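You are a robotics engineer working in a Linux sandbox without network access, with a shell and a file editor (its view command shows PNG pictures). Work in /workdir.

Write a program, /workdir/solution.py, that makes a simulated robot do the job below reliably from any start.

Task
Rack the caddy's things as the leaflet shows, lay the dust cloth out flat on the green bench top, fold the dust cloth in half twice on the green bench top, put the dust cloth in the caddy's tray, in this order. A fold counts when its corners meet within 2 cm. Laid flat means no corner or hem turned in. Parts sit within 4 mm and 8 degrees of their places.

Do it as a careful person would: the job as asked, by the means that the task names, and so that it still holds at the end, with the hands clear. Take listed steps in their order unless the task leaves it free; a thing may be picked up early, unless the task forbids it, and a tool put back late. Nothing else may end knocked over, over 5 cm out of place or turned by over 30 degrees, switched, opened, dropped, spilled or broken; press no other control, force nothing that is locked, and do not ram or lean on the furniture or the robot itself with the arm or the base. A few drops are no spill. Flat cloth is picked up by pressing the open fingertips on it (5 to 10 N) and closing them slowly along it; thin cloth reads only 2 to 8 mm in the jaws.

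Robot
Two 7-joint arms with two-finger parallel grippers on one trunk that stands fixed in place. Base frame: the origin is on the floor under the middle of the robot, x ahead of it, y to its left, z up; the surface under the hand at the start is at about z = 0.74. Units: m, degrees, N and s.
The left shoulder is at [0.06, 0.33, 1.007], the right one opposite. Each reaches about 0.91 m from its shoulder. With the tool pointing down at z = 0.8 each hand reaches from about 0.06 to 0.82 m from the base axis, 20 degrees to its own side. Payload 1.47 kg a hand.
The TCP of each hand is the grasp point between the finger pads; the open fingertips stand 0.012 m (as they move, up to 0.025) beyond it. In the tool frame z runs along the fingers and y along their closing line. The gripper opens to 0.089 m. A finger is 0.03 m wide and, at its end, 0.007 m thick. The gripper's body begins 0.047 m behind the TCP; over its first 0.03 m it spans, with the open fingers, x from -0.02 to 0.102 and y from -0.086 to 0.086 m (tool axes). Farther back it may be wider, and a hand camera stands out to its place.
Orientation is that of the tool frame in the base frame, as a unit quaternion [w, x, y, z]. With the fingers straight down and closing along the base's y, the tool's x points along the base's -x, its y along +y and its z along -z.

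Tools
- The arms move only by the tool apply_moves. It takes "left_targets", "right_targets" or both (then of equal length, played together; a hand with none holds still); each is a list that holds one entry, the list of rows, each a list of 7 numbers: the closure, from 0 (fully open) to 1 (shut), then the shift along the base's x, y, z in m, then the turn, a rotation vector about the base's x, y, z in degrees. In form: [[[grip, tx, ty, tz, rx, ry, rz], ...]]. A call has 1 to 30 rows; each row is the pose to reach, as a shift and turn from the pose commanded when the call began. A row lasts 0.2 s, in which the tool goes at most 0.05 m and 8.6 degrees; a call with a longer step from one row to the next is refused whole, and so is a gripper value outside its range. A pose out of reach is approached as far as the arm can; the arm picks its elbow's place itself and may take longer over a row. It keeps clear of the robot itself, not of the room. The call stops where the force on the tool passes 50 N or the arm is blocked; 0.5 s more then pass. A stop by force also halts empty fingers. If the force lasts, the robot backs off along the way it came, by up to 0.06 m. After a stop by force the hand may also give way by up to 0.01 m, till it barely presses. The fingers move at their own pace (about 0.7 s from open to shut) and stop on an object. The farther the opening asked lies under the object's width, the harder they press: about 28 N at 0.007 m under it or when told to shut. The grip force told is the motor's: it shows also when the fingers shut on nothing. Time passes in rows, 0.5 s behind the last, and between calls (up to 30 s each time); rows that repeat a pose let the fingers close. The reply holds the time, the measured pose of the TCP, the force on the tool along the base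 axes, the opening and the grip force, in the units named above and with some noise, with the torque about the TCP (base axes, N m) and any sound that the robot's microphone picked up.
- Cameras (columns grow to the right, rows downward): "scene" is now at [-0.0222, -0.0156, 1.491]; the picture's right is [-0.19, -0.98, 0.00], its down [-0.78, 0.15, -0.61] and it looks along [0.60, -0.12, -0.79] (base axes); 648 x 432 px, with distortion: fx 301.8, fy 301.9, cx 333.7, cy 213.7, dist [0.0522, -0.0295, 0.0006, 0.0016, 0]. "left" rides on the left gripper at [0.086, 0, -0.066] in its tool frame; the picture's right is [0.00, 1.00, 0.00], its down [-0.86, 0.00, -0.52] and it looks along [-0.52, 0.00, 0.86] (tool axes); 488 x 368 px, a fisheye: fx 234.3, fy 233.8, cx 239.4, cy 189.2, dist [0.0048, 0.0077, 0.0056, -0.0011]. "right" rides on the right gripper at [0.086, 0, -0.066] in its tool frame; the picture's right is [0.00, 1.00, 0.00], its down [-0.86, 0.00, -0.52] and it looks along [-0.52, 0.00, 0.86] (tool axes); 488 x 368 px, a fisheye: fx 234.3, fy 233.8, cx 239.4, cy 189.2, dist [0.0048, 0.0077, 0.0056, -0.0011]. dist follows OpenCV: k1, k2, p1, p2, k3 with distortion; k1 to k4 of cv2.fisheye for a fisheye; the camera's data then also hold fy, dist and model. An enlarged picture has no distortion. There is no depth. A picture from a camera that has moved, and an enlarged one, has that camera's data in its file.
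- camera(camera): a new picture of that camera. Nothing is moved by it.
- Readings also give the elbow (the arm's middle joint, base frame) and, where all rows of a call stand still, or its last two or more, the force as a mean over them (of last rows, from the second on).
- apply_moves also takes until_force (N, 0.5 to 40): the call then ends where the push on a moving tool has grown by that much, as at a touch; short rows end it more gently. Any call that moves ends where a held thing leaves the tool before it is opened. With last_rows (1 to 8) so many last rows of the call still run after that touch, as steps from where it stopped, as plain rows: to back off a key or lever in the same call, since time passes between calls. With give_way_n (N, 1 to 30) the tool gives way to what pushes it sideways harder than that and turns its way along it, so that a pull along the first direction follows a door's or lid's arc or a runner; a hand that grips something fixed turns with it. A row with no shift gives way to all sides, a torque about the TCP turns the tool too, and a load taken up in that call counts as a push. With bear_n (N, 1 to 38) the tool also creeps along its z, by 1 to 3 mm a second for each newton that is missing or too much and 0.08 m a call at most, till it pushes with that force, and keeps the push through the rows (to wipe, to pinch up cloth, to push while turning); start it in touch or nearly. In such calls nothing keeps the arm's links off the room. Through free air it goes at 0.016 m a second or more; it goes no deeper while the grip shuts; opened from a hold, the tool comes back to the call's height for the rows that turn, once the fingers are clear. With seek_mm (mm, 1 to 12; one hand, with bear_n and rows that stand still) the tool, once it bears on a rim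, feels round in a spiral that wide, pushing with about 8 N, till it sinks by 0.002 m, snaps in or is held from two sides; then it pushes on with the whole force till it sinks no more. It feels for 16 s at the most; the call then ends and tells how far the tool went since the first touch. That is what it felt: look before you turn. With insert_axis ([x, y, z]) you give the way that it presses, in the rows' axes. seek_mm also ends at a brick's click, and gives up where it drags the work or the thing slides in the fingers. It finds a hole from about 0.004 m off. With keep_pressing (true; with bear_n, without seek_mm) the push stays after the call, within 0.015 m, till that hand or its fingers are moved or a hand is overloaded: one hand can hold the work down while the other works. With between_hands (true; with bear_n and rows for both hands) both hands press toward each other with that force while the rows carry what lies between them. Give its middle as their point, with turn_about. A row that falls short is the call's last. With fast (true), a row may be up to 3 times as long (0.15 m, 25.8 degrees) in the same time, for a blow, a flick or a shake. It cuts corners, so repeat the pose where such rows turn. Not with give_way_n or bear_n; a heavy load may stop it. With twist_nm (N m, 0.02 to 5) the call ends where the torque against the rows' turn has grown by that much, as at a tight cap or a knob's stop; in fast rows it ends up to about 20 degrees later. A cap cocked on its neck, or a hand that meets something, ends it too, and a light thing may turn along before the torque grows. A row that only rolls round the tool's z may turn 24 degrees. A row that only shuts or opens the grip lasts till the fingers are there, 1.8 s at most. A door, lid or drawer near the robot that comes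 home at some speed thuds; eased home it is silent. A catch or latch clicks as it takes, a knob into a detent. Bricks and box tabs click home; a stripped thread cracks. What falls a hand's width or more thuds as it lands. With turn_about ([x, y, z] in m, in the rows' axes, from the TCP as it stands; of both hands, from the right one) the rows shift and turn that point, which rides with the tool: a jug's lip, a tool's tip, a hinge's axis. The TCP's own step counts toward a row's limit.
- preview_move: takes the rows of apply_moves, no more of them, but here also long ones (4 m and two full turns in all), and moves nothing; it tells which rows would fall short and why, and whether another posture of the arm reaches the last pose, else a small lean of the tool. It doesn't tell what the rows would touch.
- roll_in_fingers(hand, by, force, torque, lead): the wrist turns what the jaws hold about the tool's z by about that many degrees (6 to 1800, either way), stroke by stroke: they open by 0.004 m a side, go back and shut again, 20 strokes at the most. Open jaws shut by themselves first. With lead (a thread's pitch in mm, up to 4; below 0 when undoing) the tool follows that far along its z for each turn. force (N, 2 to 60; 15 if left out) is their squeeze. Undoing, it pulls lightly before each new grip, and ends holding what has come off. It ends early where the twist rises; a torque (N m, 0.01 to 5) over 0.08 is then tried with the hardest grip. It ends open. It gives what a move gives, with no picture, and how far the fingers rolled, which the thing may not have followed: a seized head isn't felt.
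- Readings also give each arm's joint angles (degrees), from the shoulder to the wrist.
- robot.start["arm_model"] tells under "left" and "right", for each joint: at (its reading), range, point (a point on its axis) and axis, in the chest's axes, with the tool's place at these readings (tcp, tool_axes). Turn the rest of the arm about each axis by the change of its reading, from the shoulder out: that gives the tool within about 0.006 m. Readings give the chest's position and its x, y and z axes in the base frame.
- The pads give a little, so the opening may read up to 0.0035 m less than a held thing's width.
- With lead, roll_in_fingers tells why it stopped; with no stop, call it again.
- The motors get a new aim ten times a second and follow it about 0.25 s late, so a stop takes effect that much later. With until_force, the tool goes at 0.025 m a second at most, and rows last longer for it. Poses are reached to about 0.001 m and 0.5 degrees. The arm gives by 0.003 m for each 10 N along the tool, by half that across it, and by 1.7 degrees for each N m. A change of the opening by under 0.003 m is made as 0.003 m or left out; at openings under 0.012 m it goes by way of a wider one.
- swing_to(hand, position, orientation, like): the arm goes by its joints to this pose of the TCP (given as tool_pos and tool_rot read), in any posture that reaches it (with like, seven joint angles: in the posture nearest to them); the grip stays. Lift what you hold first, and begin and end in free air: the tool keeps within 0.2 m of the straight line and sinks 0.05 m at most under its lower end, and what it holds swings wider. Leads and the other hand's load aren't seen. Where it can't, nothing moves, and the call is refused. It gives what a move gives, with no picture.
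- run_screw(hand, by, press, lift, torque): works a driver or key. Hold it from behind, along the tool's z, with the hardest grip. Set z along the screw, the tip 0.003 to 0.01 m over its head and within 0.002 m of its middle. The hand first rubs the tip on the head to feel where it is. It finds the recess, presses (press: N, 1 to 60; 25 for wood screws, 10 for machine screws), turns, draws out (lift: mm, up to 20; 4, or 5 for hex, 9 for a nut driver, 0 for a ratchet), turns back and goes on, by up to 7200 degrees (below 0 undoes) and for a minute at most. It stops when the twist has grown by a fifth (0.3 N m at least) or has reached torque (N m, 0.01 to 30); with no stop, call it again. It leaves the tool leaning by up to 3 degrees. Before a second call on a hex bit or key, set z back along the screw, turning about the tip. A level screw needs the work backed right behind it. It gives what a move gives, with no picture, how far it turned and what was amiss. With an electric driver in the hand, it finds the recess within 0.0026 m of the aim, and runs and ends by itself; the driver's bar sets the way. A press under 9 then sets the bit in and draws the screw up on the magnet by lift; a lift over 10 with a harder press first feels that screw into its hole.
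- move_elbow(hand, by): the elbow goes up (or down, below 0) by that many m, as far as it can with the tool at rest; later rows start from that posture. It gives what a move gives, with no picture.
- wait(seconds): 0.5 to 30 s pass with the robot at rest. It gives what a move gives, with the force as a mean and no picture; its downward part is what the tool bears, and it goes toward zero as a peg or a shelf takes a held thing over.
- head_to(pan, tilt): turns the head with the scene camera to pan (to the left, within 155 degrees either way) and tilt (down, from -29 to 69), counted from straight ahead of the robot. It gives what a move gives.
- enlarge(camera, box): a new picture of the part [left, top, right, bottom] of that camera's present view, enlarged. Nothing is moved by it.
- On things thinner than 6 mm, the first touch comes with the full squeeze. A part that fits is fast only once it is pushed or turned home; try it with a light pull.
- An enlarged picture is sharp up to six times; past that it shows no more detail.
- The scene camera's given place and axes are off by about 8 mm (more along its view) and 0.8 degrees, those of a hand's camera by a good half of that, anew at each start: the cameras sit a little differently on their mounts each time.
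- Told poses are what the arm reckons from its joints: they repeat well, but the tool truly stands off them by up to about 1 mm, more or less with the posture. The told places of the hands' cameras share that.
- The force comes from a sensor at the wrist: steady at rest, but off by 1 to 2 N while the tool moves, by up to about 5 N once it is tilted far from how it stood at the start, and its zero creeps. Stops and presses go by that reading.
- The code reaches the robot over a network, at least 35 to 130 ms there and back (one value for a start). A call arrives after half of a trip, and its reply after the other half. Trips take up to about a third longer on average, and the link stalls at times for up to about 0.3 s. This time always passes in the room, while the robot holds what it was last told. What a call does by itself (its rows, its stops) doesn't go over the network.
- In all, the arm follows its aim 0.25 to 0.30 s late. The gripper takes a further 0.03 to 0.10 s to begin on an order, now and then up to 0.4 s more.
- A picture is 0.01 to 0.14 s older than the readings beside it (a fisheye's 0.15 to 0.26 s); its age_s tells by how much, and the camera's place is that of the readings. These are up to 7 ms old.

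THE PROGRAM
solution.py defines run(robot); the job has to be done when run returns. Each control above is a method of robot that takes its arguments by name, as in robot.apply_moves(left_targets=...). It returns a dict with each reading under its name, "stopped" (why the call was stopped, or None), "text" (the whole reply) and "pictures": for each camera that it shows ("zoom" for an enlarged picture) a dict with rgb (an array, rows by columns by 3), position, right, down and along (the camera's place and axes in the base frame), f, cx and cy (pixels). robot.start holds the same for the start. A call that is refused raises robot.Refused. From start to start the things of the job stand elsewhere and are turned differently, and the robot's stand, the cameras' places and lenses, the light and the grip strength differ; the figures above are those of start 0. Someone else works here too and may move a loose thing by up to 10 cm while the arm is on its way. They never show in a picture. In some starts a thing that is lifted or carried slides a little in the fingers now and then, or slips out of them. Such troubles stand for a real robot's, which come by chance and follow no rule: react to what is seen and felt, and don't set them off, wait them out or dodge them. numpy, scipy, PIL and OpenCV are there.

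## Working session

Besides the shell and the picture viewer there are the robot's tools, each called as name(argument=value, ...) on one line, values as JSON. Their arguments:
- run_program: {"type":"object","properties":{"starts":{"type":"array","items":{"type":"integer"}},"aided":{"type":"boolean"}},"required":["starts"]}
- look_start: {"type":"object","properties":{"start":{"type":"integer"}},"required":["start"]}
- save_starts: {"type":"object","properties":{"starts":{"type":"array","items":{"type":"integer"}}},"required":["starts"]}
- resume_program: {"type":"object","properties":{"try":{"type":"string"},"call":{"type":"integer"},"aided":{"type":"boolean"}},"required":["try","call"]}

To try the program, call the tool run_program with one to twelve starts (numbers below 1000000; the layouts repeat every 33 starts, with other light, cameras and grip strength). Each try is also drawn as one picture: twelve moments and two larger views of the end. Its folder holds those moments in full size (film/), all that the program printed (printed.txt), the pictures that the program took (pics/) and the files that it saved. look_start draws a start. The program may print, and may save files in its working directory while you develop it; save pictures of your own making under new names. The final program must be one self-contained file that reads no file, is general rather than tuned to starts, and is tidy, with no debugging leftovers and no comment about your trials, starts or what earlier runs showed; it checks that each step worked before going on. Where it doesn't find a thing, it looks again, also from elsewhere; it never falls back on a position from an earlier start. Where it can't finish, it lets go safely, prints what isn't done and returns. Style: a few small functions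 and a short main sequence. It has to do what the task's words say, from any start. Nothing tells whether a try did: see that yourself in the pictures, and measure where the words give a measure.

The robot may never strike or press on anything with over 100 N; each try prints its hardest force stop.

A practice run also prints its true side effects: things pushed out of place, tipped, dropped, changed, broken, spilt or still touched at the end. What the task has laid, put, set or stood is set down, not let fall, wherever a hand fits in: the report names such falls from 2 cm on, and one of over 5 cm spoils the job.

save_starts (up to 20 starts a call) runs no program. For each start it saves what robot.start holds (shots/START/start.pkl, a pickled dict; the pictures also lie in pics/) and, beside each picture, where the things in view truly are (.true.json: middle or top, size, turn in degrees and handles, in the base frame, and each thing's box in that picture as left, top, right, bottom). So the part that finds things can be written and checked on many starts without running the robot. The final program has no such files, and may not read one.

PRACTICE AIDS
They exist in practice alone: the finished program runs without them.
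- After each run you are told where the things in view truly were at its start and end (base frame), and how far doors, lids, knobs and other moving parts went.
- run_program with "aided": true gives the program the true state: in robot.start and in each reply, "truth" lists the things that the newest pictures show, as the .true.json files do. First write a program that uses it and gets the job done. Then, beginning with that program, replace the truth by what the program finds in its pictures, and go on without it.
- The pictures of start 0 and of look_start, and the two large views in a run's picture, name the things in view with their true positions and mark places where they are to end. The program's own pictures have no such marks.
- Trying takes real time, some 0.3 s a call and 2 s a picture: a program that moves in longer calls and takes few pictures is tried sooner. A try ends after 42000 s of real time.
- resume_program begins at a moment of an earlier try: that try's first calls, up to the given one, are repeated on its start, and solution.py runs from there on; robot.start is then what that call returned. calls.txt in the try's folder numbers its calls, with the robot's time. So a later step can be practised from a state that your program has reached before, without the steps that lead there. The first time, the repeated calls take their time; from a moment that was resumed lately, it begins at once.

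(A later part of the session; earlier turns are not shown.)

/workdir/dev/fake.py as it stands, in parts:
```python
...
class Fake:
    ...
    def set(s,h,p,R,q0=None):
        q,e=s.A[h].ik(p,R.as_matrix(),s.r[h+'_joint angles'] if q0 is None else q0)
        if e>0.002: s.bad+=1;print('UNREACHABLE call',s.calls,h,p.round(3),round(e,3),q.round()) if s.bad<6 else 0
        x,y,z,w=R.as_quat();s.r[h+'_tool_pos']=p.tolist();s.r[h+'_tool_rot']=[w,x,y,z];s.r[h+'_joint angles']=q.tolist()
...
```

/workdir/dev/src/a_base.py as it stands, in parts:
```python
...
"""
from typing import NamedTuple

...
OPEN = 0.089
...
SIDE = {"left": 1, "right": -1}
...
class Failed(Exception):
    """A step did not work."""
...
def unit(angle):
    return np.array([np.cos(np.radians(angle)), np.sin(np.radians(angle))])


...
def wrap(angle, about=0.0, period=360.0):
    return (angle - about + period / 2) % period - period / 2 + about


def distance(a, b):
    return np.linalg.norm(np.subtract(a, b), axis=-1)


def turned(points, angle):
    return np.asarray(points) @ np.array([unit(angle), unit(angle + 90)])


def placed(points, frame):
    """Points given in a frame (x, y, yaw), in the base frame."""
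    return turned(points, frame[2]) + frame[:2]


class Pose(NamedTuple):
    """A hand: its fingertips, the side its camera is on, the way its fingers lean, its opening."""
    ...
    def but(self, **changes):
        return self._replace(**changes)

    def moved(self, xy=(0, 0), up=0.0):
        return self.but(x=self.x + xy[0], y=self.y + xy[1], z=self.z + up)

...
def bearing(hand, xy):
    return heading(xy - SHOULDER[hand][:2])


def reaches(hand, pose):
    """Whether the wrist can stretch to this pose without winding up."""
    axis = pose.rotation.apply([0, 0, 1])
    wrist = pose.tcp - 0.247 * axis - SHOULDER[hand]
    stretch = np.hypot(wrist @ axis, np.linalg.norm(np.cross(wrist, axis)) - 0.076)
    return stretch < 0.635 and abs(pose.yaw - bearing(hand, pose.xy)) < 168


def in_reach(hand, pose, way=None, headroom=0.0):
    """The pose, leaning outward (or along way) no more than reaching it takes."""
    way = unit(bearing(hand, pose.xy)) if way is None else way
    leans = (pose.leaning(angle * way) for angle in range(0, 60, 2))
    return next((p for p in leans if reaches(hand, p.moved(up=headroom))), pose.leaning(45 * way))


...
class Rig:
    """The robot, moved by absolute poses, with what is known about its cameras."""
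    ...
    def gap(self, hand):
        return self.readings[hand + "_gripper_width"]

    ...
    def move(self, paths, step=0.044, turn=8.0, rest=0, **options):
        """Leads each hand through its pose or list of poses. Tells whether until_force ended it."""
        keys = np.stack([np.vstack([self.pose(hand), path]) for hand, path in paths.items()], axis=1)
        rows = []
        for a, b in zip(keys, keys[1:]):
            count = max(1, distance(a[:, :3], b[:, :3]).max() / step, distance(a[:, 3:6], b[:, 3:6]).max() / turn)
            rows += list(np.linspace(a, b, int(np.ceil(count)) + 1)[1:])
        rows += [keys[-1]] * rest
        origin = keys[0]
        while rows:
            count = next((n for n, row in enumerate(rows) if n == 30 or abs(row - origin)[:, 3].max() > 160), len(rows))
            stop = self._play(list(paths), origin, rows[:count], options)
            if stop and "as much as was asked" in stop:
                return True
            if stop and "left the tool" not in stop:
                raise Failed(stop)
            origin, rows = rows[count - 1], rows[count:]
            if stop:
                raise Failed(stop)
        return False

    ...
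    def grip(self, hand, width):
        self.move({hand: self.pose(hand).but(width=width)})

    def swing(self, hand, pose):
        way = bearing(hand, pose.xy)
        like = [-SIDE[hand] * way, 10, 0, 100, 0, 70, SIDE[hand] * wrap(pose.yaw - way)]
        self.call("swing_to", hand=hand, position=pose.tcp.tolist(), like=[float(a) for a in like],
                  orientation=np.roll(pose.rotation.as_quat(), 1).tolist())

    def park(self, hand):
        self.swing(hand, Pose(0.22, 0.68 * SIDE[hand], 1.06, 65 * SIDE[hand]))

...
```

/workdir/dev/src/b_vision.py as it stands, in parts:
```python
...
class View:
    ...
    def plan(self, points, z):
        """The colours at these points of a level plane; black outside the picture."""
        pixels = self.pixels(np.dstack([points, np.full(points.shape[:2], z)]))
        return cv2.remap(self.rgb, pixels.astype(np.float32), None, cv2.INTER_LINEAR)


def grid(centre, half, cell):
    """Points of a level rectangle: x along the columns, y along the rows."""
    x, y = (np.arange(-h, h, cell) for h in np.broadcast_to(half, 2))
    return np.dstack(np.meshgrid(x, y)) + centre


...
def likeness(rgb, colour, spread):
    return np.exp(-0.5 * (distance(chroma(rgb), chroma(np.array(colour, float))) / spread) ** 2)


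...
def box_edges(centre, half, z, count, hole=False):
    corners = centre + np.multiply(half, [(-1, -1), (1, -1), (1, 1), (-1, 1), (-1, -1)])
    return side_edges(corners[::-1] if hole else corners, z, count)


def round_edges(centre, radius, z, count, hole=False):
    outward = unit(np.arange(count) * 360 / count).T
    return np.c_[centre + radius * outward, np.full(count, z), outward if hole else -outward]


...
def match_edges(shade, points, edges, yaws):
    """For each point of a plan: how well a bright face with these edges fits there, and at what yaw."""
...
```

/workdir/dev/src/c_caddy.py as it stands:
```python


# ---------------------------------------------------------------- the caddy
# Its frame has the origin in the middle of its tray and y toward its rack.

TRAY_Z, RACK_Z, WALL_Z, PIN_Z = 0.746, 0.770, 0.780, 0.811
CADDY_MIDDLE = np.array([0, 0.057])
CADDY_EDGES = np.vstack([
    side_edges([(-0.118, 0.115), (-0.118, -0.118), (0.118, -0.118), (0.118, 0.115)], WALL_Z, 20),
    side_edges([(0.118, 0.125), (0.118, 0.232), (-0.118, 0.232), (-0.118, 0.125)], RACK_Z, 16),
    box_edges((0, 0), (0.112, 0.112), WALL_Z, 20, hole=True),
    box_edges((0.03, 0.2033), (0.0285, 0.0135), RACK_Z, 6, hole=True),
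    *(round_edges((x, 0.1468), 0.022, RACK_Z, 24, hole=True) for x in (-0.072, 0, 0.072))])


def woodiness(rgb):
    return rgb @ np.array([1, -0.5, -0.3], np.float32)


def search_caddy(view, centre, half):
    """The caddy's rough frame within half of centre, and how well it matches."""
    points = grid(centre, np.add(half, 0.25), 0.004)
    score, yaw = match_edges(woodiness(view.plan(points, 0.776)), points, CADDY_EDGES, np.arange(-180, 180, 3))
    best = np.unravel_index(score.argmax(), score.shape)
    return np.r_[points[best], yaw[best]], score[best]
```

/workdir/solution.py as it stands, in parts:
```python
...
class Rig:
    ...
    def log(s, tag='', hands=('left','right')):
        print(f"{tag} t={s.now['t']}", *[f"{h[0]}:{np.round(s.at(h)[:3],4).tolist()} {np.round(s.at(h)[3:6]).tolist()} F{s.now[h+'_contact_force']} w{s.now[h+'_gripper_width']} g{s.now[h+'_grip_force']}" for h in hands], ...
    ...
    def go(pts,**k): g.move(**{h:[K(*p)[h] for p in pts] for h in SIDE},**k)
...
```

View /tmp/a.png

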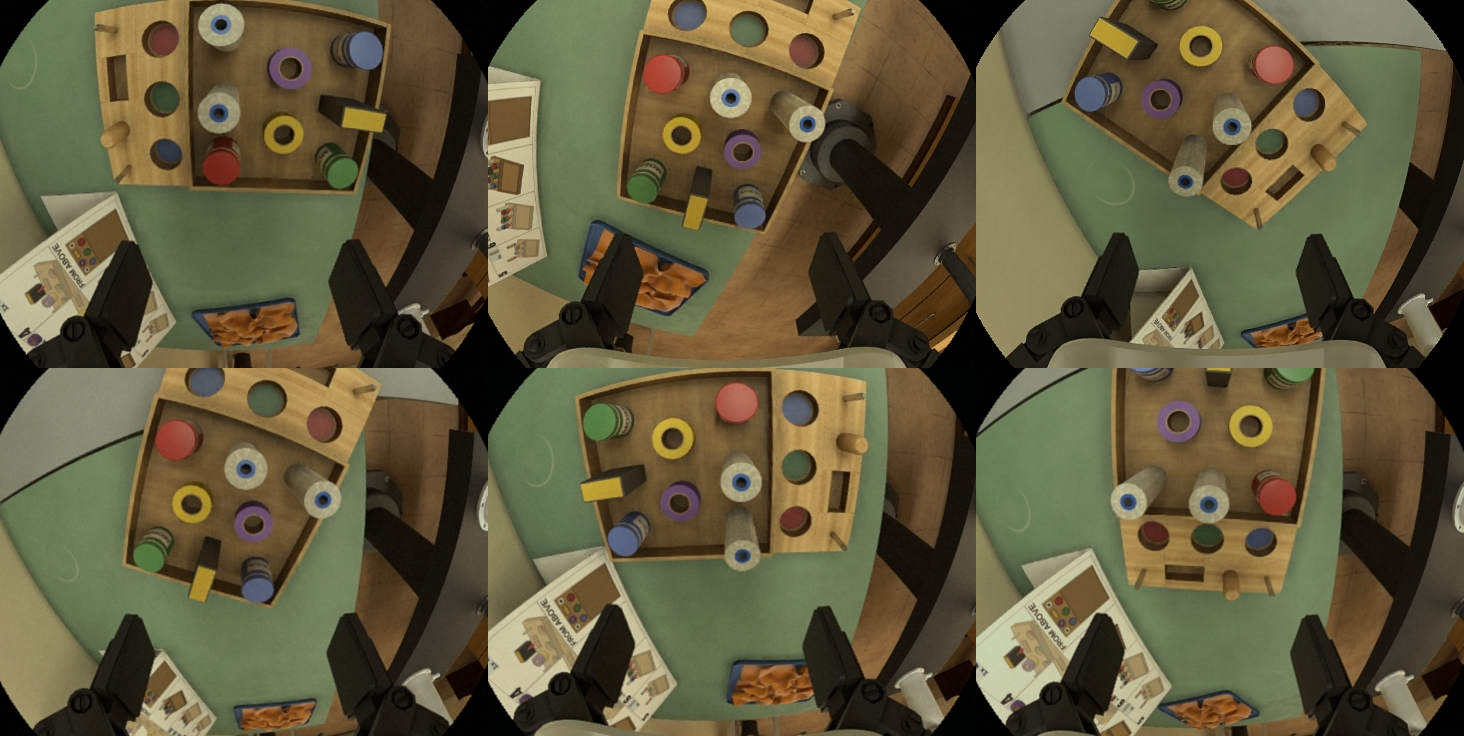

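```bash
cd /workdir; cat >> dev/src/c_caddy.py <<'E'


def locate_caddy(rig, guess):
    """The caddy's frame as the right hand's camera sees it, and that view."""
    view = rig.view("right")
    frame, _, share = fit_edges([view], woodiness, CADDY_EDGES, guess, (6, 3, 2))
    if share < 0.25:
        rough, score = search_caddy(view, guess[:2], 0.15)
        frame, _, share = fit_edges([view], woodiness, CADDY_EDGES, rough, (8, 6, 3, 2))
    note('caddy', frame, share)
    if share < 0.1:
        raise Failed("the caddy is not to be seen")
    return frame, view


def calibrate(rig, caddy):
    """Finds how the right camera sits on its mount, from views turned about the fingers."""
    spot, views = placed((0, 0.1), caddy), []
    for turn in (180, 270, 90):
        pass
    for yaw in (-90, 0, 90):
        rig.move({"right": in_reach("right", Pose(*spot, 0.93, yaw))}, turn=8.4, rest=1)
        views.append(rig.view("right"))
    caddy, rig.mounts["right"], share = fit_edges(views, woodiness, CADDY_EDGES, caddy, (10, 6, 4, 3, 2), 0.004)
    note('mount', rig.mounts["right"] * 1000, share)
    return caddy


def caddy_route(start, goal, turn_first):
    """Frames that slide the caddy's middle to the goal and turn it there, or the other way round."""
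    a, b = (np.r_[placed(CADDY_MIDDLE, frame), wrap(frame[2], start[2])] for frame in (start, goal))
    corner = np.r_[a[:2], b[2]] if turn_first else np.r_[b[:2], a[2]]
    route = [a]
    for end in (corner, b):
        count = max(distance(end[:2], route[-1][:2]) / 0.02, abs(end[2] - route[-1][2]) / 6)
        route += list(np.linspace(route[-1], end, int(count) + 2)[1:])
    return [np.r_[placed(-CADDY_MIDDLE, frame), frame[2]] for frame in route]


def wall_holds(route):
    """Poses of the right hand on a side wall, for as much of the route as one hold can go."""
    options = []
    for x, facing in ((0.115, -90), (-0.115, -90), (-0.115, 90)):
        spots = [placed((x, 0), frame) for frame in route]
        yaw = wrap(route[0][2] + facing, bearing("right", spots[0])) - route[0][2]
        poses = [Pose(*spot, 0.757, frame[2] + yaw, width=0) for spot, frame in zip(spots, route)]
        options.append(list(takewhile(lambda pose: reaches("right", pose.moved(up=0.06)), poses)))
    return max(options, key=len)


def slide_caddy(rig, caddy, goal, turn_first=False):
    """Slides the caddy to the goal by a side wall; gives the frames that it had before and after."""
    frames = []
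    for _ in range(6):
        holds = wall_holds(caddy_route(caddy, goal, turn_first))
        if not holds:
            break
        rig.move({"right": in_reach("right", holds[0].but(z=0.93, width=OPEN))}, rest=1)
        seen, _ = locate_caddy(rig, caddy)
        caddy, expected = seen, caddy
        frames.append(caddy)
        if distance(caddy[:2], goal[:2]) < 0.012 and abs(wrap(caddy[2] - goal[2])) < 4:
            return frames[0], caddy
        route = caddy_route(caddy, goal, turn_first)
        holds = wall_holds(route)
        if distance(caddy[:2], expected[:2]) > 0.05 or not holds:
            continue
        first = holds[0].but(width=0.03)
        rig.move({"right": [in_reach("right", first.but(z=0.9)), first.but(z=0.81), first.but(z=0.79)]})
        if not rig.move({"right": first}, until_force=5):
            rig.grip("right", 0)
            note('wall', rig.gap("right"), len(holds), len(route))
            if 0.002 < rig.gap("right") < 0.01:
                rig.move({"right": holds[1:]})
                caddy = route[len(holds) - 1]
                rig.log('slid')
        let_go(rig, "right", 0.03, 0.9)
    raise Failed("the caddy could not be slid to its place")


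def let_go(rig, hand, width, height):
    rig.grip(hand, width)
    pose = rig.pose(hand)
    rig.move({hand: [pose.moved(up=0.03), in_reach(hand, pose.but(z=max(height, pose.z + 0.04)))]})
E
sed -i '/for turn in (180, 270, 90):/,+1d' dev/src/c_caddy.py
sed -i 's/^from typing import NamedTuple/from itertools import takewhile\nfrom typing import NamedTuple/' dev/src/a_base.py
cat > dev/src/d_rack.py <<'E'


# ------------------------------------------------------------------ racking

class Thing(NamedTuple):
    name: str
    colour: tuple       # of its top
    edges: np.ndarray   # of its top
    width: float
    height: float
    place: tuple        # in the caddy's frame
    seat: float         # the height of its foot when racked
    entry: float        # the height at which its foot meets the rack

    def shading(self, rgb):
        return likeness(rgb, self.colour, 0.22) * rgb.sum(axis=-1) * (80 / sum(self.colour))


def disc(radius, hole=None):
    rim = round_edges((0, 0), radius, 0, 36)
    return rim if hole is None else np.vstack([rim, round_edges((0, 0), hole, 0, 18, hole=True)])


THINGS = [  # in the leaflet's order
    Thing("yellow tape", (175, 149, 49), disc(0.024, 0.014), 0.048, 0.024, (-0.036, 0.2033), RACK_Z, PIN_Z),
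    Thing("purple tape", (105, 77, 103), disc(0.024, 0.014), 0.048, 0.024, (-0.036, 0.2033), RACK_Z + 0.024, PIN_Z),
    Thing("sponge", (176, 148, 47), box_edges((0, 0), (0.027, 0.012), 0, 12), 0.024, 0.075, (0.03, 0.2033), TRAY_Z, RACK_Z),
    Thing("sleeve", (158, 151, 116), disc(0.0175, 0.0085), 0.035, 0.1, (0.09, 0.2033), RACK_Z, PIN_Z),
    Thing("sleeve", (158, 151, 116), disc(0.0175, 0.0085), 0.035, 0.1, (-0.09, 0.2033), RACK_Z, PIN_Z),
    Thing("blue pot", (91, 101, 129), disc(0.021), 0.042, 0.056, (-0.072, 0.1468), TRAY_Z, RACK_Z),
    Thing("green pot", (83, 119, 63), disc(0.021), 0.042, 0.056, (0, 0.1468), TRAY_Z, RACK_Z),
    Thing("red pot", (155, 70, 56), disc(0.021), 0.042, 0.056, (0.072, 0.1468), TRAY_Z, RACK_Z)]
GRIP_DEPTH = 0.018  # of the fingertips under a thing's top


def find_top(view, thing, z, centre, half, avoid=()):
    """The frame of the thing's top on the plane z within half of centre, or None."""
    points = grid(centre, half + 0.035, 0.0015)
    edges = thing.edges + [0, 0, z, 0, 0]
    yaws = np.arange(0, 180, 6) if thing.name == "sponge" else [0]
    score, yaw = match_edges(thing.shading(view.plan(points, z)), points, edges, yaws)
    score[abs(points - centre).max(axis=2) > half] = 0
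    for spot in avoid:
        score[distance(points, spot) < 0.04] = 0
    best = np.unravel_index(score.argmax(), score.shape)
    if score[best] < 0.3:
        return None
    frame, _, share = fit_edges([view], thing.shading, edges, np.r_[points[best], yaw[best]], (4, 3, 2))
    note('top', thing.name, frame, score[best], share)
    return frame if share > 0.2 else None


def take(rig, thing, caddy, done):
    """Picks the thing up; gives the hand's yaw against the thing's, or None."""
    top = TRAY_Z + thing.height
    rig.move({"right": Pose(*placed((0, 0.03), caddy), 0.95, caddy[2] - 90)}, rest=1)
    caddy, view = locate_caddy(rig, caddy)
    spot = find_top(view, thing, top, caddy[:2], 0.2, [placed(t.place, caddy) for t in THINGS])
    for _ in range(3):
        if spot is None:
            return None
        turn = {"yellow tape": -25, "purple tape": 25}.get(thing.name, 0)
        yaw = wrap(spot[2] + 0, caddy[2] - 90, 180) if thing.name == "sponge" else caddy[2] - 90 + turn
        rig.move({"right": Pose(*spot[:2], 0.91, yaw)}, rest=1)
        spot, expected = find_top(rig.view("right"), thing, top, spot[:2], 0.02), spot
        if spot is not None and distance(spot[:2], expected[:2]) < 0.01:
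            break
    else:
        return None
    rig.check(thing, spot)
    yaw = wrap(spot[2], yaw, 180) if thing.name == "sponge" else yaw
    hold = Pose(*spot[:2], top - GRIP_DEPTH, yaw, width=thing.width + 0.014)
    rig.move({"right": [hold.but(z=0.89), hold.but(z=top + 0.012)]})
    if not rig.move({"right": hold}, until_force=5):
        rig.move({"right": hold.but(width=thing.width - 0.005)})
        rig.log('gripped')
        if abs(rig.gap("right") - thing.width) < 0.0042:
            return hold.but(width=thing.width - 0.005)
    let_go(rig, "right", hold.width, 0.91)


NUDGES = [(0, 0), *(0.0015 * unit(a) for a in (90, 270, 0, 180)), *(0.003 * unit(a) for a in range(0, 360, 45))]


def put(rig, thing, hold, caddy):
    lift = thing.height - GRIP_DEPTH
    high = (0.89 if "pot" in thing.name else 0.865) + lift
    yaw = caddy[2] - 180 if thing.name == "sponge" else caddy[2] - 90
    rig.move({"right": [hold.moved(up=0.01), hold.but(z=high), Pose(*placed(thing.place, caddy), high, yaw, width=hold.width)]}, step=0.035, rest=1)
    rig.log('carried')
    caddy, view = locate_caddy(rig, caddy)
    now = rig.pose("right")
    held = find_top(view, thing, now.z + GRIP_DEPTH, now.xy, 0.01)
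    note('held', None if held is None else turned(held[:2] - now.xy, -now.yaw) * 1000)
    rig.check(thing, np.r_[now.xy, 0])
    seat = Pose(*placed(thing.place, caddy), thing.seat + lift, wrap(caddy[2], yaw, 90), width=hold.width)
    for nudge in NUDGES:
        above = seat.moved(nudge).but(z=thing.entry + lift + 0.007)
        rig.move({"right": [above.but(z=rig.pose("right").z), above]}, step=0.03)
        rig.move({"right": [above, seat.moved(nudge, -0.004)]}, until_force=4)
        rig.log(f'insert {nudge} {(rig.pose("right").z - seat.z) * 1000:.1f}')
        if rig.pose("right").z < above.z - 0.016:
            break
    else:
        raise Failed(f"the {thing.name} does not go into its place")
    if rig.pose("right").z > seat.z + 0.002:
        rig.move({"right": rig.pose("right").but(z=seat.z - 0.004)}, until_force=8)
        rig.log(f'pressed {(rig.pose("right").z - seat.z) * 1000:.1f}')
    let_go(rig, "right", thing.width + 0.012, 0.91)
    return caddy


def rack_things(rig, caddy):
    for k, thing in enumerate(THINGS):
        for _ in range(3):
            hold = take(rig, thing, caddy, THINGS[:k])
            if hold:
                caddy = put(rig, thing, hold, caddy)
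                break
        else:
            raise Failed(f"the {thing.name} could not be picked up")
    return caddy
E
cat > dev/debug.py <<'E'

import os,sys
np.set_printoptions(suppress=True,precision=4,linewidth=200)
START=int('0'+''.join(c for c in os.getcwd().split('start')[-1].split('_')[0] if c.isdigit()))
def note(*a): print(*[round(float(x),4) if isinstance(x,(float,np.floating)) else x for x in a])
def _log(s,tag='',hands=('right',)):
    r=s.readings; print(f"{tag} t={r['t']}",*[f"{h[0]}:{np.round(s.pose(h)[:3],4).tolist()} {np.round(s.pose(h)[3:6]).tolist()} F{r[h+'_contact_force']} T{r[h+'_torque']} w{r[h+'_gripper_width']} g{r[h+'_grip_force']}" for h in hands],r.get('sound',''))
def _true(s,n): return [t for t in s.readings.get('truth',[]) if t['name']==n]
def _check(s,thing,spot):
    c=[t for t in s.readings.get('truth',[]) if all(w in t['name'] for w in thing.name.split())]
    if c: t=min(c,key=lambda t:distance(t['centre'][:2],spot[:2])); print('  truth',thing.name,'off',((spot[:2]-t['centre'][:2])*1000).round(1),'top',t['foot_top_z'][1],'tip',round(s.pose('right').z,4),'tilt',t['tilt'],'yaw',t['yaw'])
Rig.log=_log; Rig.true=_true; Rig.check=_check
_call=Rig.call
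def call(s,tool,**k):
    r=_call(s,tool,**k)
    if r.get('stopped') and 'as much as' not in r['stopped']: print('STOPPED',r['stopped'][:120])
    return r
Rig.call=call
def begin(robot):
    if '/runs/' in os.getcwd(): sys.stdout=open('log.txt','w',buffering=1)
    return Rig(robot)
E
cat > dev/build.sh <<'E'
#!/bin/bash
# usage: build.sh MAIN.py  (dev build)
cd /workdir; cat dev/src/[a-y]_*.py dev/debug.py "$@" > solution.py; python3 -c "import ast;ast.parse(open('solution.py').read())"
E
chmod +x dev/build.sh
cat > dev/m_rack.py <<'E'
def run(robot):
    rig=begin(robot)
    try:
        for h in SIDE: rig.park(h)
        rig.call('head_to',pan=0,tilt=50)
        caddy,score=search_caddy(rig.view('scene'),(0.62,-0.3),(0.25,0.5))
        x0=rig.true('green bench top')[0]['top'][0]-0.32; yc=min(np.mean(rig.true('dust cloth')[0]['own_corners'],0)[1]-0.345,0.0)
        goal=np.array([np.clip(0.54,x0+0.095,x0+0.2),yc-0.33,180]); note('goal',goal,'from',caddy,score)
        rig.swing('right',in_reach('right',wall_holds([caddy])[0].but(z=0.97,width=OPEN)))
        home,caddy=slide_caddy(rig,caddy,goal); rig.log('MOVED'); note(rig.true("caddy's tray"))
        caddy=calibrate(rig,caddy)
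        caddy=rack_things(rig,caddy); rig.log('RACKED')
        rig.move({"right": Pose(*placed((0, 0.12), caddy), 0.97, caddy[2] - 90)}, rest=1); caddy,view=locate_caddy(rig,caddy)
        for t in rig.readings['truth']:
            if any(w in t['name'] for w in('pot','tape','sleeve','sponge')): note('END',t['name'],(turned(t['centre'][:2]-caddy[:2],-caddy[2])*1000).round(1),t['foot_top_z'],t['tilt'])
        if START!=0: slide_caddy(rig,caddy,home,True); rig.log('BACK')
        rig.park('right')
    except Failed as e: print('FAILED',e); rig.log('fail'); rig.view('scene'); rig.view('right')
E
dev/build.sh dev/m_rack.py
cat > dev/kcheck.py <<'E'
"""Kinematic check of solution.py with perception stubbed by the given patch file."""
import sys,os; sys.path.insert(0,'/workdir/dev')
from fake import *
for i in map(int,sys.argv[2:]):
    os.makedirs(f'/tmp/f/start{i}',exist_ok=True);os.chdir(f'/tmp/f/start{i}');ns={};exec(open('/workdir/solution.py').read(),ns);f=Fake(i);ns['F']=f;exec(open(sys.argv[1]).read(),ns);ns['run'](f);print(i,'t',round(f.r['t']),'calls',f.calls,'bad',f.bad)
E
cat > /tmp/p.py <<'E'
note=lambda *a:None; Rig.log=lambda *a:None; Rig.check=lambda *a:None; Rig.view=lambda *a:None
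T=[t for t in F.r['truth'] if t['name']=="caddy's tray"][0]
search_caddy=lambda *a:(np.r_[T['top'][:2],T['yaw']],1)
CUR=[None]
def locate_caddy(rig,g): CUR[0]=g; return g,None
fit_edges=lambda v,s,e,c,*a:(c,np.zeros(6),1)
U={'yellow tape':(-.04,0),'purple tape':(.04,0),'sponge':(0,-.073),'sleeve':(0,.073),'blue pot':(.073,-.073),'green pot':(-.073,-.073),'red pot':(-.073,.073)}
W=[0.005]
def find_top(view,thing,*a): W[0]=thing.width; return np.r_[placed(U[thing.name],CUR[0]),CUR[0][2]+90]
Rig.gap=lambda s,h: 0.005 if s.widths[h]==0 else W[0]
E
python3 dev/kcheck.py /tmp/p.py $(seq 0 32) 2>&1 | cut -c1-150
```

```text
UNREACHABLE call 19 right [ 0.54  -0.517  0.971] 0.008 [ 32.  15. -59. 106.  14.  67. 173.]
UNREACHABLE call 20 right [ 0.54  -0.511  0.973] 0.005 [  42.   74. -109.  100.   70.  105.  173.]
UNREACHABLE call 20 right [ 0.54  -0.509  0.973] 0.029 [  33.   91. -123.   99.   86.  123.  173.]
UNREACHABLE call 20 right [ 0.54  -0.508  0.974] 0.071 [  30.   96. -128.  100.   90.  128.  173.]
UNREACHABLE call 20 right [ 0.54  -0.506  0.974] 0.113 [  30.   96. -128.  100.   90.  128.  173.]
0 t 795 calls 228 bad 1639
1 t 155 calls 105 bad 0
UNREACHABLE call 61 right [ 0.63  -0.748  0.971] 0.014 [ -37.   65.    5.   16.   -5.   98. -125.]
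UNREACHABLE call 61 right [ 0.63  -0.748  0.971] 0.014 [ -36.   65.    1.   16.   -1.   98. -126.]
UNREACHABLE call 62 right [ 0.63  -0.748  0.971] 0.014 [ -36.   65.   -0.   16.    0.   98. -126.]
UNREACHABLE call 62 right [ 0.63  -0.748  0.948] 0.007 [ -36.   63.   -0.   23.    0.   93. -126.]
UNREACHABLE call 62 right [ 0.63  -0.748  0.924] 0.002 [ -36.   65.   -0.   23.    0.   92. -126.]
2 t 163 calls 105 bad 6
3 t 162 calls 105 bad 0
4 t 157 calls 105 bad 0
5 t 162 calls 105 bad 0
UNREACHABLE call 17 right [ 0.54  -0.377  0.97 ] 0.02 [-18.   2.  12. 114.  -1.  64. 173.]
UNREACHABLE call 17 right [ 0.54  -0.376  0.97 ] 0.06 [ -5.   2.  -0. 114.   0.  64. 173.]
UNREACHABLE call 17 right [ 0.54  -0.374  0.97 ] 0.099 [ 15.   2. -21. 114.   1.  64. 173.]
UNREACHABLE call 17 right [ 0.54  -0.372  0.971] 0.132 [ 47.   4. -54. 113.   4.  64. 173.]
UNREACHABLE call 17 right [ 0.54  -0.368  0.972] 0.014 [  55.   90. -122.  106.   80.  120.  173.]
6 t 795 calls 234 bad 1659
UNREACHABLE call 17 right [ 0.54  -0.429  0.97 ] 0.027 [ -6.   4.  -5. 112.   0.  64. 173.]
UNREACHABLE call 17 right [ 0.54  -0.427  0.97 ] 0.062 [ 16.   4. -28. 112.   2.  64. 173.]
UNREACHABLE call 17 right [ 0.54  -0.425  0.971] 0.002 [ 65.  27. -88. 111.  29.  71. 173.]
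UNREACHABLE call 17 right [ 0.54  -0.421  0.972] 0.004 [  55.   75. -111.  106.   69.  106.  173.]
UNREACHABLE call 18 right [ 0.54  -0.419  0.973] 0.025 [  45.   94. -125.  105.   84.  125.  173.]
7 t 791 calls 234 bad 1669
8 t 156 calls 105 bad 0
UNREACHABLE call 20 right [ 0.54  -0.449  0.97 ] 0.015 [-10.   5.  -4. 111.   0.  64. 173.]
UNREACHABLE call 20 right [ 0.54  -0.447  0.97 ] 0.049 [ 12.   5. -26. 111.   3.  65. 173.]
UNREACHABLE call 20 right [ 0.54  -0.446  0.971] 0.004 [ 60.  24. -84. 110.  25.  69. 173.]
UNREACHABLE call 21 right [ 0.54  -0.439  0.973] 0.018 [  45.   90. -122.  104.   81.  121.  173.]
UNREACHABLE call 21 right [ 0.54  -0.438  0.973] 0.056 [  39.   99. -130.  104.   89.  131.  173.]
9 t 822 calls 240 bad 1661
UNREACHABLE call 19 right [ 0.54  -0.437  0.97 ] 0.022 [ -9.   4.  -3. 112.   0.  64. 173.]
UNREACHABLE call 19 right [ 0.54  -0.436  0.97 ] 0.057 [ 13.   5. -26. 111.   2.  64. 173.]
UNREACHABLE call 19 right [ 0.54  -0.434  0.971] 0.003 [ 63.  26. -86. 110.  27.  70. 173.]
UNREACHABLE call 19 right [ 0.54  -0.43   0.972] 0.003 [  55.   73. -110.  106.   68.  103.  173.]
UNREACHABLE call 20 right [ 0.54  -0.428  0.973] 0.022 [  45.   92. -124.  105.   83.  123.  173.]
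10 t 815 calls 238 bad 1659
UNREACHABLE call 17 right [ 0.54 -0.5   0.97] 0.012 [  7.   8. -29. 107.   4.  65. 173.]
UNREACHABLE call 17 right [ 0.54  -0.498  0.971] 0.007 [ 42.  17. -68. 107.  17.  67. 173.]
UNREACHABLE call 18 right [ 0.54  -0.492  0.973] 0.007 [  43.   78. -112.  102.   73.  109.  173.]
UNREACHABLE call 18 right [ 0.54  -0.491  0.973] 0.035 [  34.   94. -125.  101.   87.  126.  173.]
UNREACHABLE call 18 right [ 0.54  -0.489  0.974] 0.077 [  32.   97. -129.  101.   90.  129.  173.]
11 t 802 calls 234 bad 1674
UNREACHABLE call 20 right [ 0.54  -0.549  0.971] 0.014 [  8.  13. -36. 103.   8.  67. 173.]
UNREACHABLE call 21 right [ 0.54  -0.543  0.973] 0.003 [  38.   68. -104.   98.   66.  100.  173.]
UNREACHABLE call 21 right [ 0.54  -0.542  0.973] 0.022 [  30.   87. -119.   97.   83.  118.  173.]
UNREACHABLE call 21 right [ 0.54  -0.54   0.974] 0.061 [  26.   94. -126.   97.   90.  126.  173.]
UNREACHABLE call 21 right [ 0.54  -0.539  0.974] 0.104 [  26.   94. -126.   97.   90.  126.  173.]
12 t 822 calls 240 bad 1660
UNREACHABLE call 17 right [ 0.596 -0.463  0.971] 0.003 [ 28.  22. -50.  96.  18.  70. 173.]
UNREACHABLE call 18 right [ 0.596 -0.457  0.972] 0.016 [  40.   80. -113.   91.   79.  112.  173.]
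UNREACHABLE call 18 right [ 0.596 -0.456  0.973] 0.053 [  35.   89. -122.   90.   89.  122.  173.]
UNREACHABLE call 18 right [ 0.596 -0.454  0.973] 0.094 [  35.   90. -123.   90.   90.  123.  173.]
UNREACHABLE call 18 right [ 0.596 -0.453  0.974] 0.136 [  35.   90. -123.   91.   90.  123.  173.]
13 t 793 calls 234 bad 1674
14 t 167 calls 107 bad 0
15 t 160 calls 105 bad 0
UNREACHABLE call 17 right [ 0.54 -0.5   0.97] 0.019 [ -3.   8. -17. 107.   3.  65. 173.]
UNREACHABLE call 17 right [ 0.54  -0.498  0.971] 0.022 [ 37.  14. -61. 107.  13.  67. 173.]
UNREACHABLE call 18 right [ 0.54  -0.492  0.973] 0.007 [  43.   78. -113.  102.   73.  109.  173.]
UNREACHABLE call 18 right [ 0.54  -0.49   0.973] 0.036 [  34.   94. -125.  101.   87.  126.  173.]
UNREACHABLE call 18 right [ 0.54  -0.489  0.974] 0.077 [  32.   97. -128.  101.   90.  129.  173.]
16 t 791 calls 234 bad 1656
UNREACHABLE call 20 right [ 0.596 -0.377  0.97 ] 0.007 [  9.  13. -16. 100.   4.  67. 173.]
UNREACHABLE call 20 right [ 0.596 -0.376  0.97 ] 0.007 [ 39.  19. -50. 100.  16.  68. 173.]
UNREACHABLE call 20 right [ 0.596 -0.369  0.972] 0.012 [  52.   79. -112.   94.   77.  111.  173.]
UNREACHABLE call 20 right [ 0.596 -0.368  0.972] 0.047 [  46.   91. -123.   94.   89.  123.  173.]
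UNREACHABLE call 21 right [ 0.596 -0.366  0.973] 0.089 [  45.   92. -124.   94.   90.  124.  173.]
17 t 823 calls 240 bad 1657
UNREACHABLE call 17 right [ 0.596 -0.431  0.972] 0.003 [  49.   65. -100.   93.   64.   97.  173.]
UNREACHABLE call 17 right [ 0.596 -0.429  0.972] 0.021 [  42.   84. -116.   92.   82.  115.  173.]
UNREACHABLE call 18 right [ 0.596 -0.427  0.973] 0.061 [  38.   91. -123.   92.   90.  123.  173.]
UNREACHABLE call 18 right [ 0.596 -0.426  0.973] 0.103 [  38.   91. -123.   92.   90.  123.  173.]
UNREACHABLE call 18 right [ 0.596 -0.424  0.974] 0.146 [  38.   91. -124.   92.   90.  124.  173.]
18 t 796 calls 234 bad 1678
19 t 155 calls 105 bad 0
20 t 161 calls 105 bad 0
UNREACHABLE call 20 right [ 0.546 -0.398  0.97 ] 0.008 [-16.   4.   8. 112.  -1.  64. 173.]
UNREACHABLE call 20 right [ 0.546 -0.397  0.97 ] 0.046 [  0.   4.  -8. 112.   1.  64. 173.]
UNREACHABLE call 20 right [ 0.546 -0.395  0.97 ] 0.076 [ 33.   5. -42. 112.   4.  64. 173.]
UNREACHABLE call 20 right [ 0.546 -0.389  0.972] 0.01 [  54.   85. -118.  105.   77.  115.  173.]
UNREACHABLE call 21 right [ 0.546 -0.387  0.973] 0.044 [  46.   98. -129.  105.   88.  130.  173.]
21 t 822 calls 240 bad 1662
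UNREACHABLE call 19 right [ 0.546 -0.476  0.97 ] 0.002 [-18.   7.   2. 108.  -0.  65. 173.]
UNREACHABLE call 19 right [ 0.546 -0.475  0.97 ] 0.032 [  4.   8. -22. 108.   3.  65. 173.]
UNREACHABLE call 19 right [ 0.546 -0.473  0.971] 0.006 [ 50.  21. -74. 107.  21.  68. 173.]
UNREACHABLE call 20 right [ 0.546 -0.467  0.973] 0.013 [  43.   85. -118.  102.   79.  116.  173.]
UNREACHABLE call 20 right [ 0.546 -0.465  0.973] 0.049 [  36.   96. -128.  101.   89.  128.  173.]
22 t 819 calls 238 bad 1657
UNREACHABLE call 20 right [ 0.546 -0.56   0.971] 0.005 [  6.  15. -36. 100.  10.  68. 173.]
UNREACHABLE call 21 right [ 0.546 -0.554  0.973] 0.003 [  36.   67. -103.   95.   66.  100.  173.]
UNREACHABLE call 21 right [ 0.546 -0.553  0.973] 0.023 [  28.   86. -118.   94.   83.  118.  173.]
UNREACHABLE call 21 right [ 0.546 -0.551  0.974] 0.063 [  25.   92. -125.   94.   90.  125.  173.]
UNREACHABLE call 21 right [ 0.546 -0.55   0.974] 0.105 [  25.   93. -125.   95.   90.  125.  173.]
23 t 826 calls 240 bad 1683
UNREACHABLE call 20 right [ 0.546 -0.464  0.97 ] 0.006 [-11.   6.  -5. 109.   1.  65. 173.]
UNREACHABLE call 20 right [ 0.546 -0.462  0.97 ] 0.036 [ 13.   7. -30. 109.   4.  65. 173.]
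UNREACHABLE call 21 right [ 0.546 -0.454  0.973] 0.016 [  43.   88. -120.  102.   81.  119.  173.]
UNREACHABLE call 21 right [ 0.546 -0.453  0.973] 0.054 [  37.   97. -128.  102.   89.  129.  173.]
UNREACHABLE call 21 right [ 0.546 -0.451  0.974] 0.097 [  37.   98. -129.  102.   90.  130.  173.]
24 t 823 calls 240 bad 1656
25 t 155 calls 105 bad 0
UNREACHABLE call 19 right [ 0.54  -0.408  0.97 ] 0.024 [ 41.   5. -52. 113.   4.  64. 173.]
UNREACHABLE call 19 right [ 0.54  -0.4    0.972] 0.006 [  56.   81. -115.  106.   73.  111.  173.]
UNREACHABLE call 20 right [ 0.54  -0.398  0.973] 0.034 [  46.   97. -128.  106.   87.  129.  173.]
UNREACHABLE call 20 right [ 0.54  -0.397  0.973] 0.076 [  43.  100. -131.  106.   90.  132.  173.]
UNREACHABLE call 20 right [ 0.54  -0.395  0.974] 0.118 [  43.  100. -132.  106.   90.  133.  173.]
26 t 820 calls 238 bad 1654
27 t 155 calls 105 bad 0
28 t 167 calls 107 bad 0
UNREACHABLE call 19 right [ 0.596 -0.377  0.97 ] 0.011 [  5.  13. -11. 100.   3.  67. 173.]
UNREACHABLE call 19 right [ 0.596 -0.376  0.97 ] 0.01 [ 38.  19. -49. 100.  15.  68. 173.]
UNREACHABLE call 19 right [ 0.596 -0.369  0.972] 0.012 [  52.   79. -112.   94.   77.  111.  173.]
UNREACHABLE call 19 right [ 0.596 -0.368  0.972] 0.047 [  46.   91. -123.   94.   89.  123.  173.]
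UNREACHABLE call 20 right [ 0.596 -0.366  0.973] 0.089 [  45.   92. -124.   94.   90.  124.  173.]
29 t 820 calls 238 bad 1657
30 t 166 calls 107 bad 0
UNREACHABLE call 17 right [ 0.546 -0.396  0.97 ] 0.004 [ -1.   4.  -7. 112.   1.  64. 173.]
UNREACHABLE call 17 right [ 0.546 -0.395  0.97 ] 0.042 [ 15.   4. -23. 112.   2.  64. 173.]
UNREACHABLE call 17 right [ 0.546 -0.393  0.97 ] 0.045 [ 61.  12. -73. 111.  13.  66. 173.]
UNREACHABLE call 17 right [ 0.546 -0.387  0.972] 0.011 [  54.   86. -118.  105.   77.  116.  173.]
UNREACHABLE call 18 right [ 0.546 -0.385  0.973] 0.045 [  46.   98. -129.  105.   89.  130.  173.]
31 t 797 calls 234 bad 1680
UNREACHABLE call 17 right [ 0.54  -0.529  0.97 ] 0.003 [ -9.  10. -14. 105.   3.  66. 173.]
UNREACHABLE call 17 right [ 0.54  -0.527  0.971] 0.018 [ 20.  13. -46. 105.  10.  66. 173.]
UNREACHABLE call 18 right [ 0.54  -0.521  0.973] 0.004 [  41.   72. -108.  100.   69.  103.  173.]
UNREACHABLE call 18 right [ 0.54  -0.519  0.973] 0.027 [  32.   90. -122.   99.   85.  122.  173.]
UNREACHABLE call 18 right [ 0.54  -0.518  0.974] 0.068 [  29.   95. -127.   99.   90.  127.  173.]
32 t 792 calls 234 bad 1669
```

```bash
cd /workdir; python3 - <<'E'
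import re
f='dev/src/a_base.py'; s=open(f).read()
s=s.replace("abs(pose.yaw - bearing(hand, pose.xy)) < 168","abs(wrap(pose.yaw - bearing(hand, pose.xy))) < 168")
s=s.replace("""        keys = np.stack([np.vstack([self.pose(hand), path]) for hand, path in paths.items()], axis=1)
""","""        keys = np.stack([np.vstack([self.pose(hand), path]) for hand, path in paths.items()], axis=1)
        for k, hand in enumerate(paths):
            keys[:, k, 3] = [wrap(key[3], bearing(hand, key[:2])) for key in keys[:, k]]
""")
open(f,'w').write(s)
f='dev/src/c_caddy.py'; s=open(f).read()
s=s.replace("""        spots = [placed((x, 0), frame) for frame in route]
        yaw = wrap(route[0][2] + facing, bearing("right", spots[0])) - route[0][2]
        poses = [Pose(*spot, 0.757, frame[2] + yaw, width=0) for spot, frame in zip(spots, route)]
""","""        poses = [Pose(*placed((x, 0), frame), 0.757, frame[2] + facing, width=0) for frame in route]
""")
open(f,'w').write(s)
E
sed -i 's/np.clip(0.54,x0+0.095,x0+0.2)/max(0.495,x0+0.095)/' dev/m_rack.py; sed -i 's/if s.bad<6 else 0/if s.bad<2 else 0/' dev/fake.py; dev/build.sh dev/m_rack.py; python3 dev/kcheck.py /tmp/p.py $(seq 0 32) 2>&1 | cut -c1-110 | grep -v 'bad 0$'
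```

```text
UNREACHABLE call 64 right [ 0.636 -0.721  0.971] 0.005 [ -35.   61.    4.   23.   -3.   95. -124.]
23 t 188 calls 111 bad 3
```

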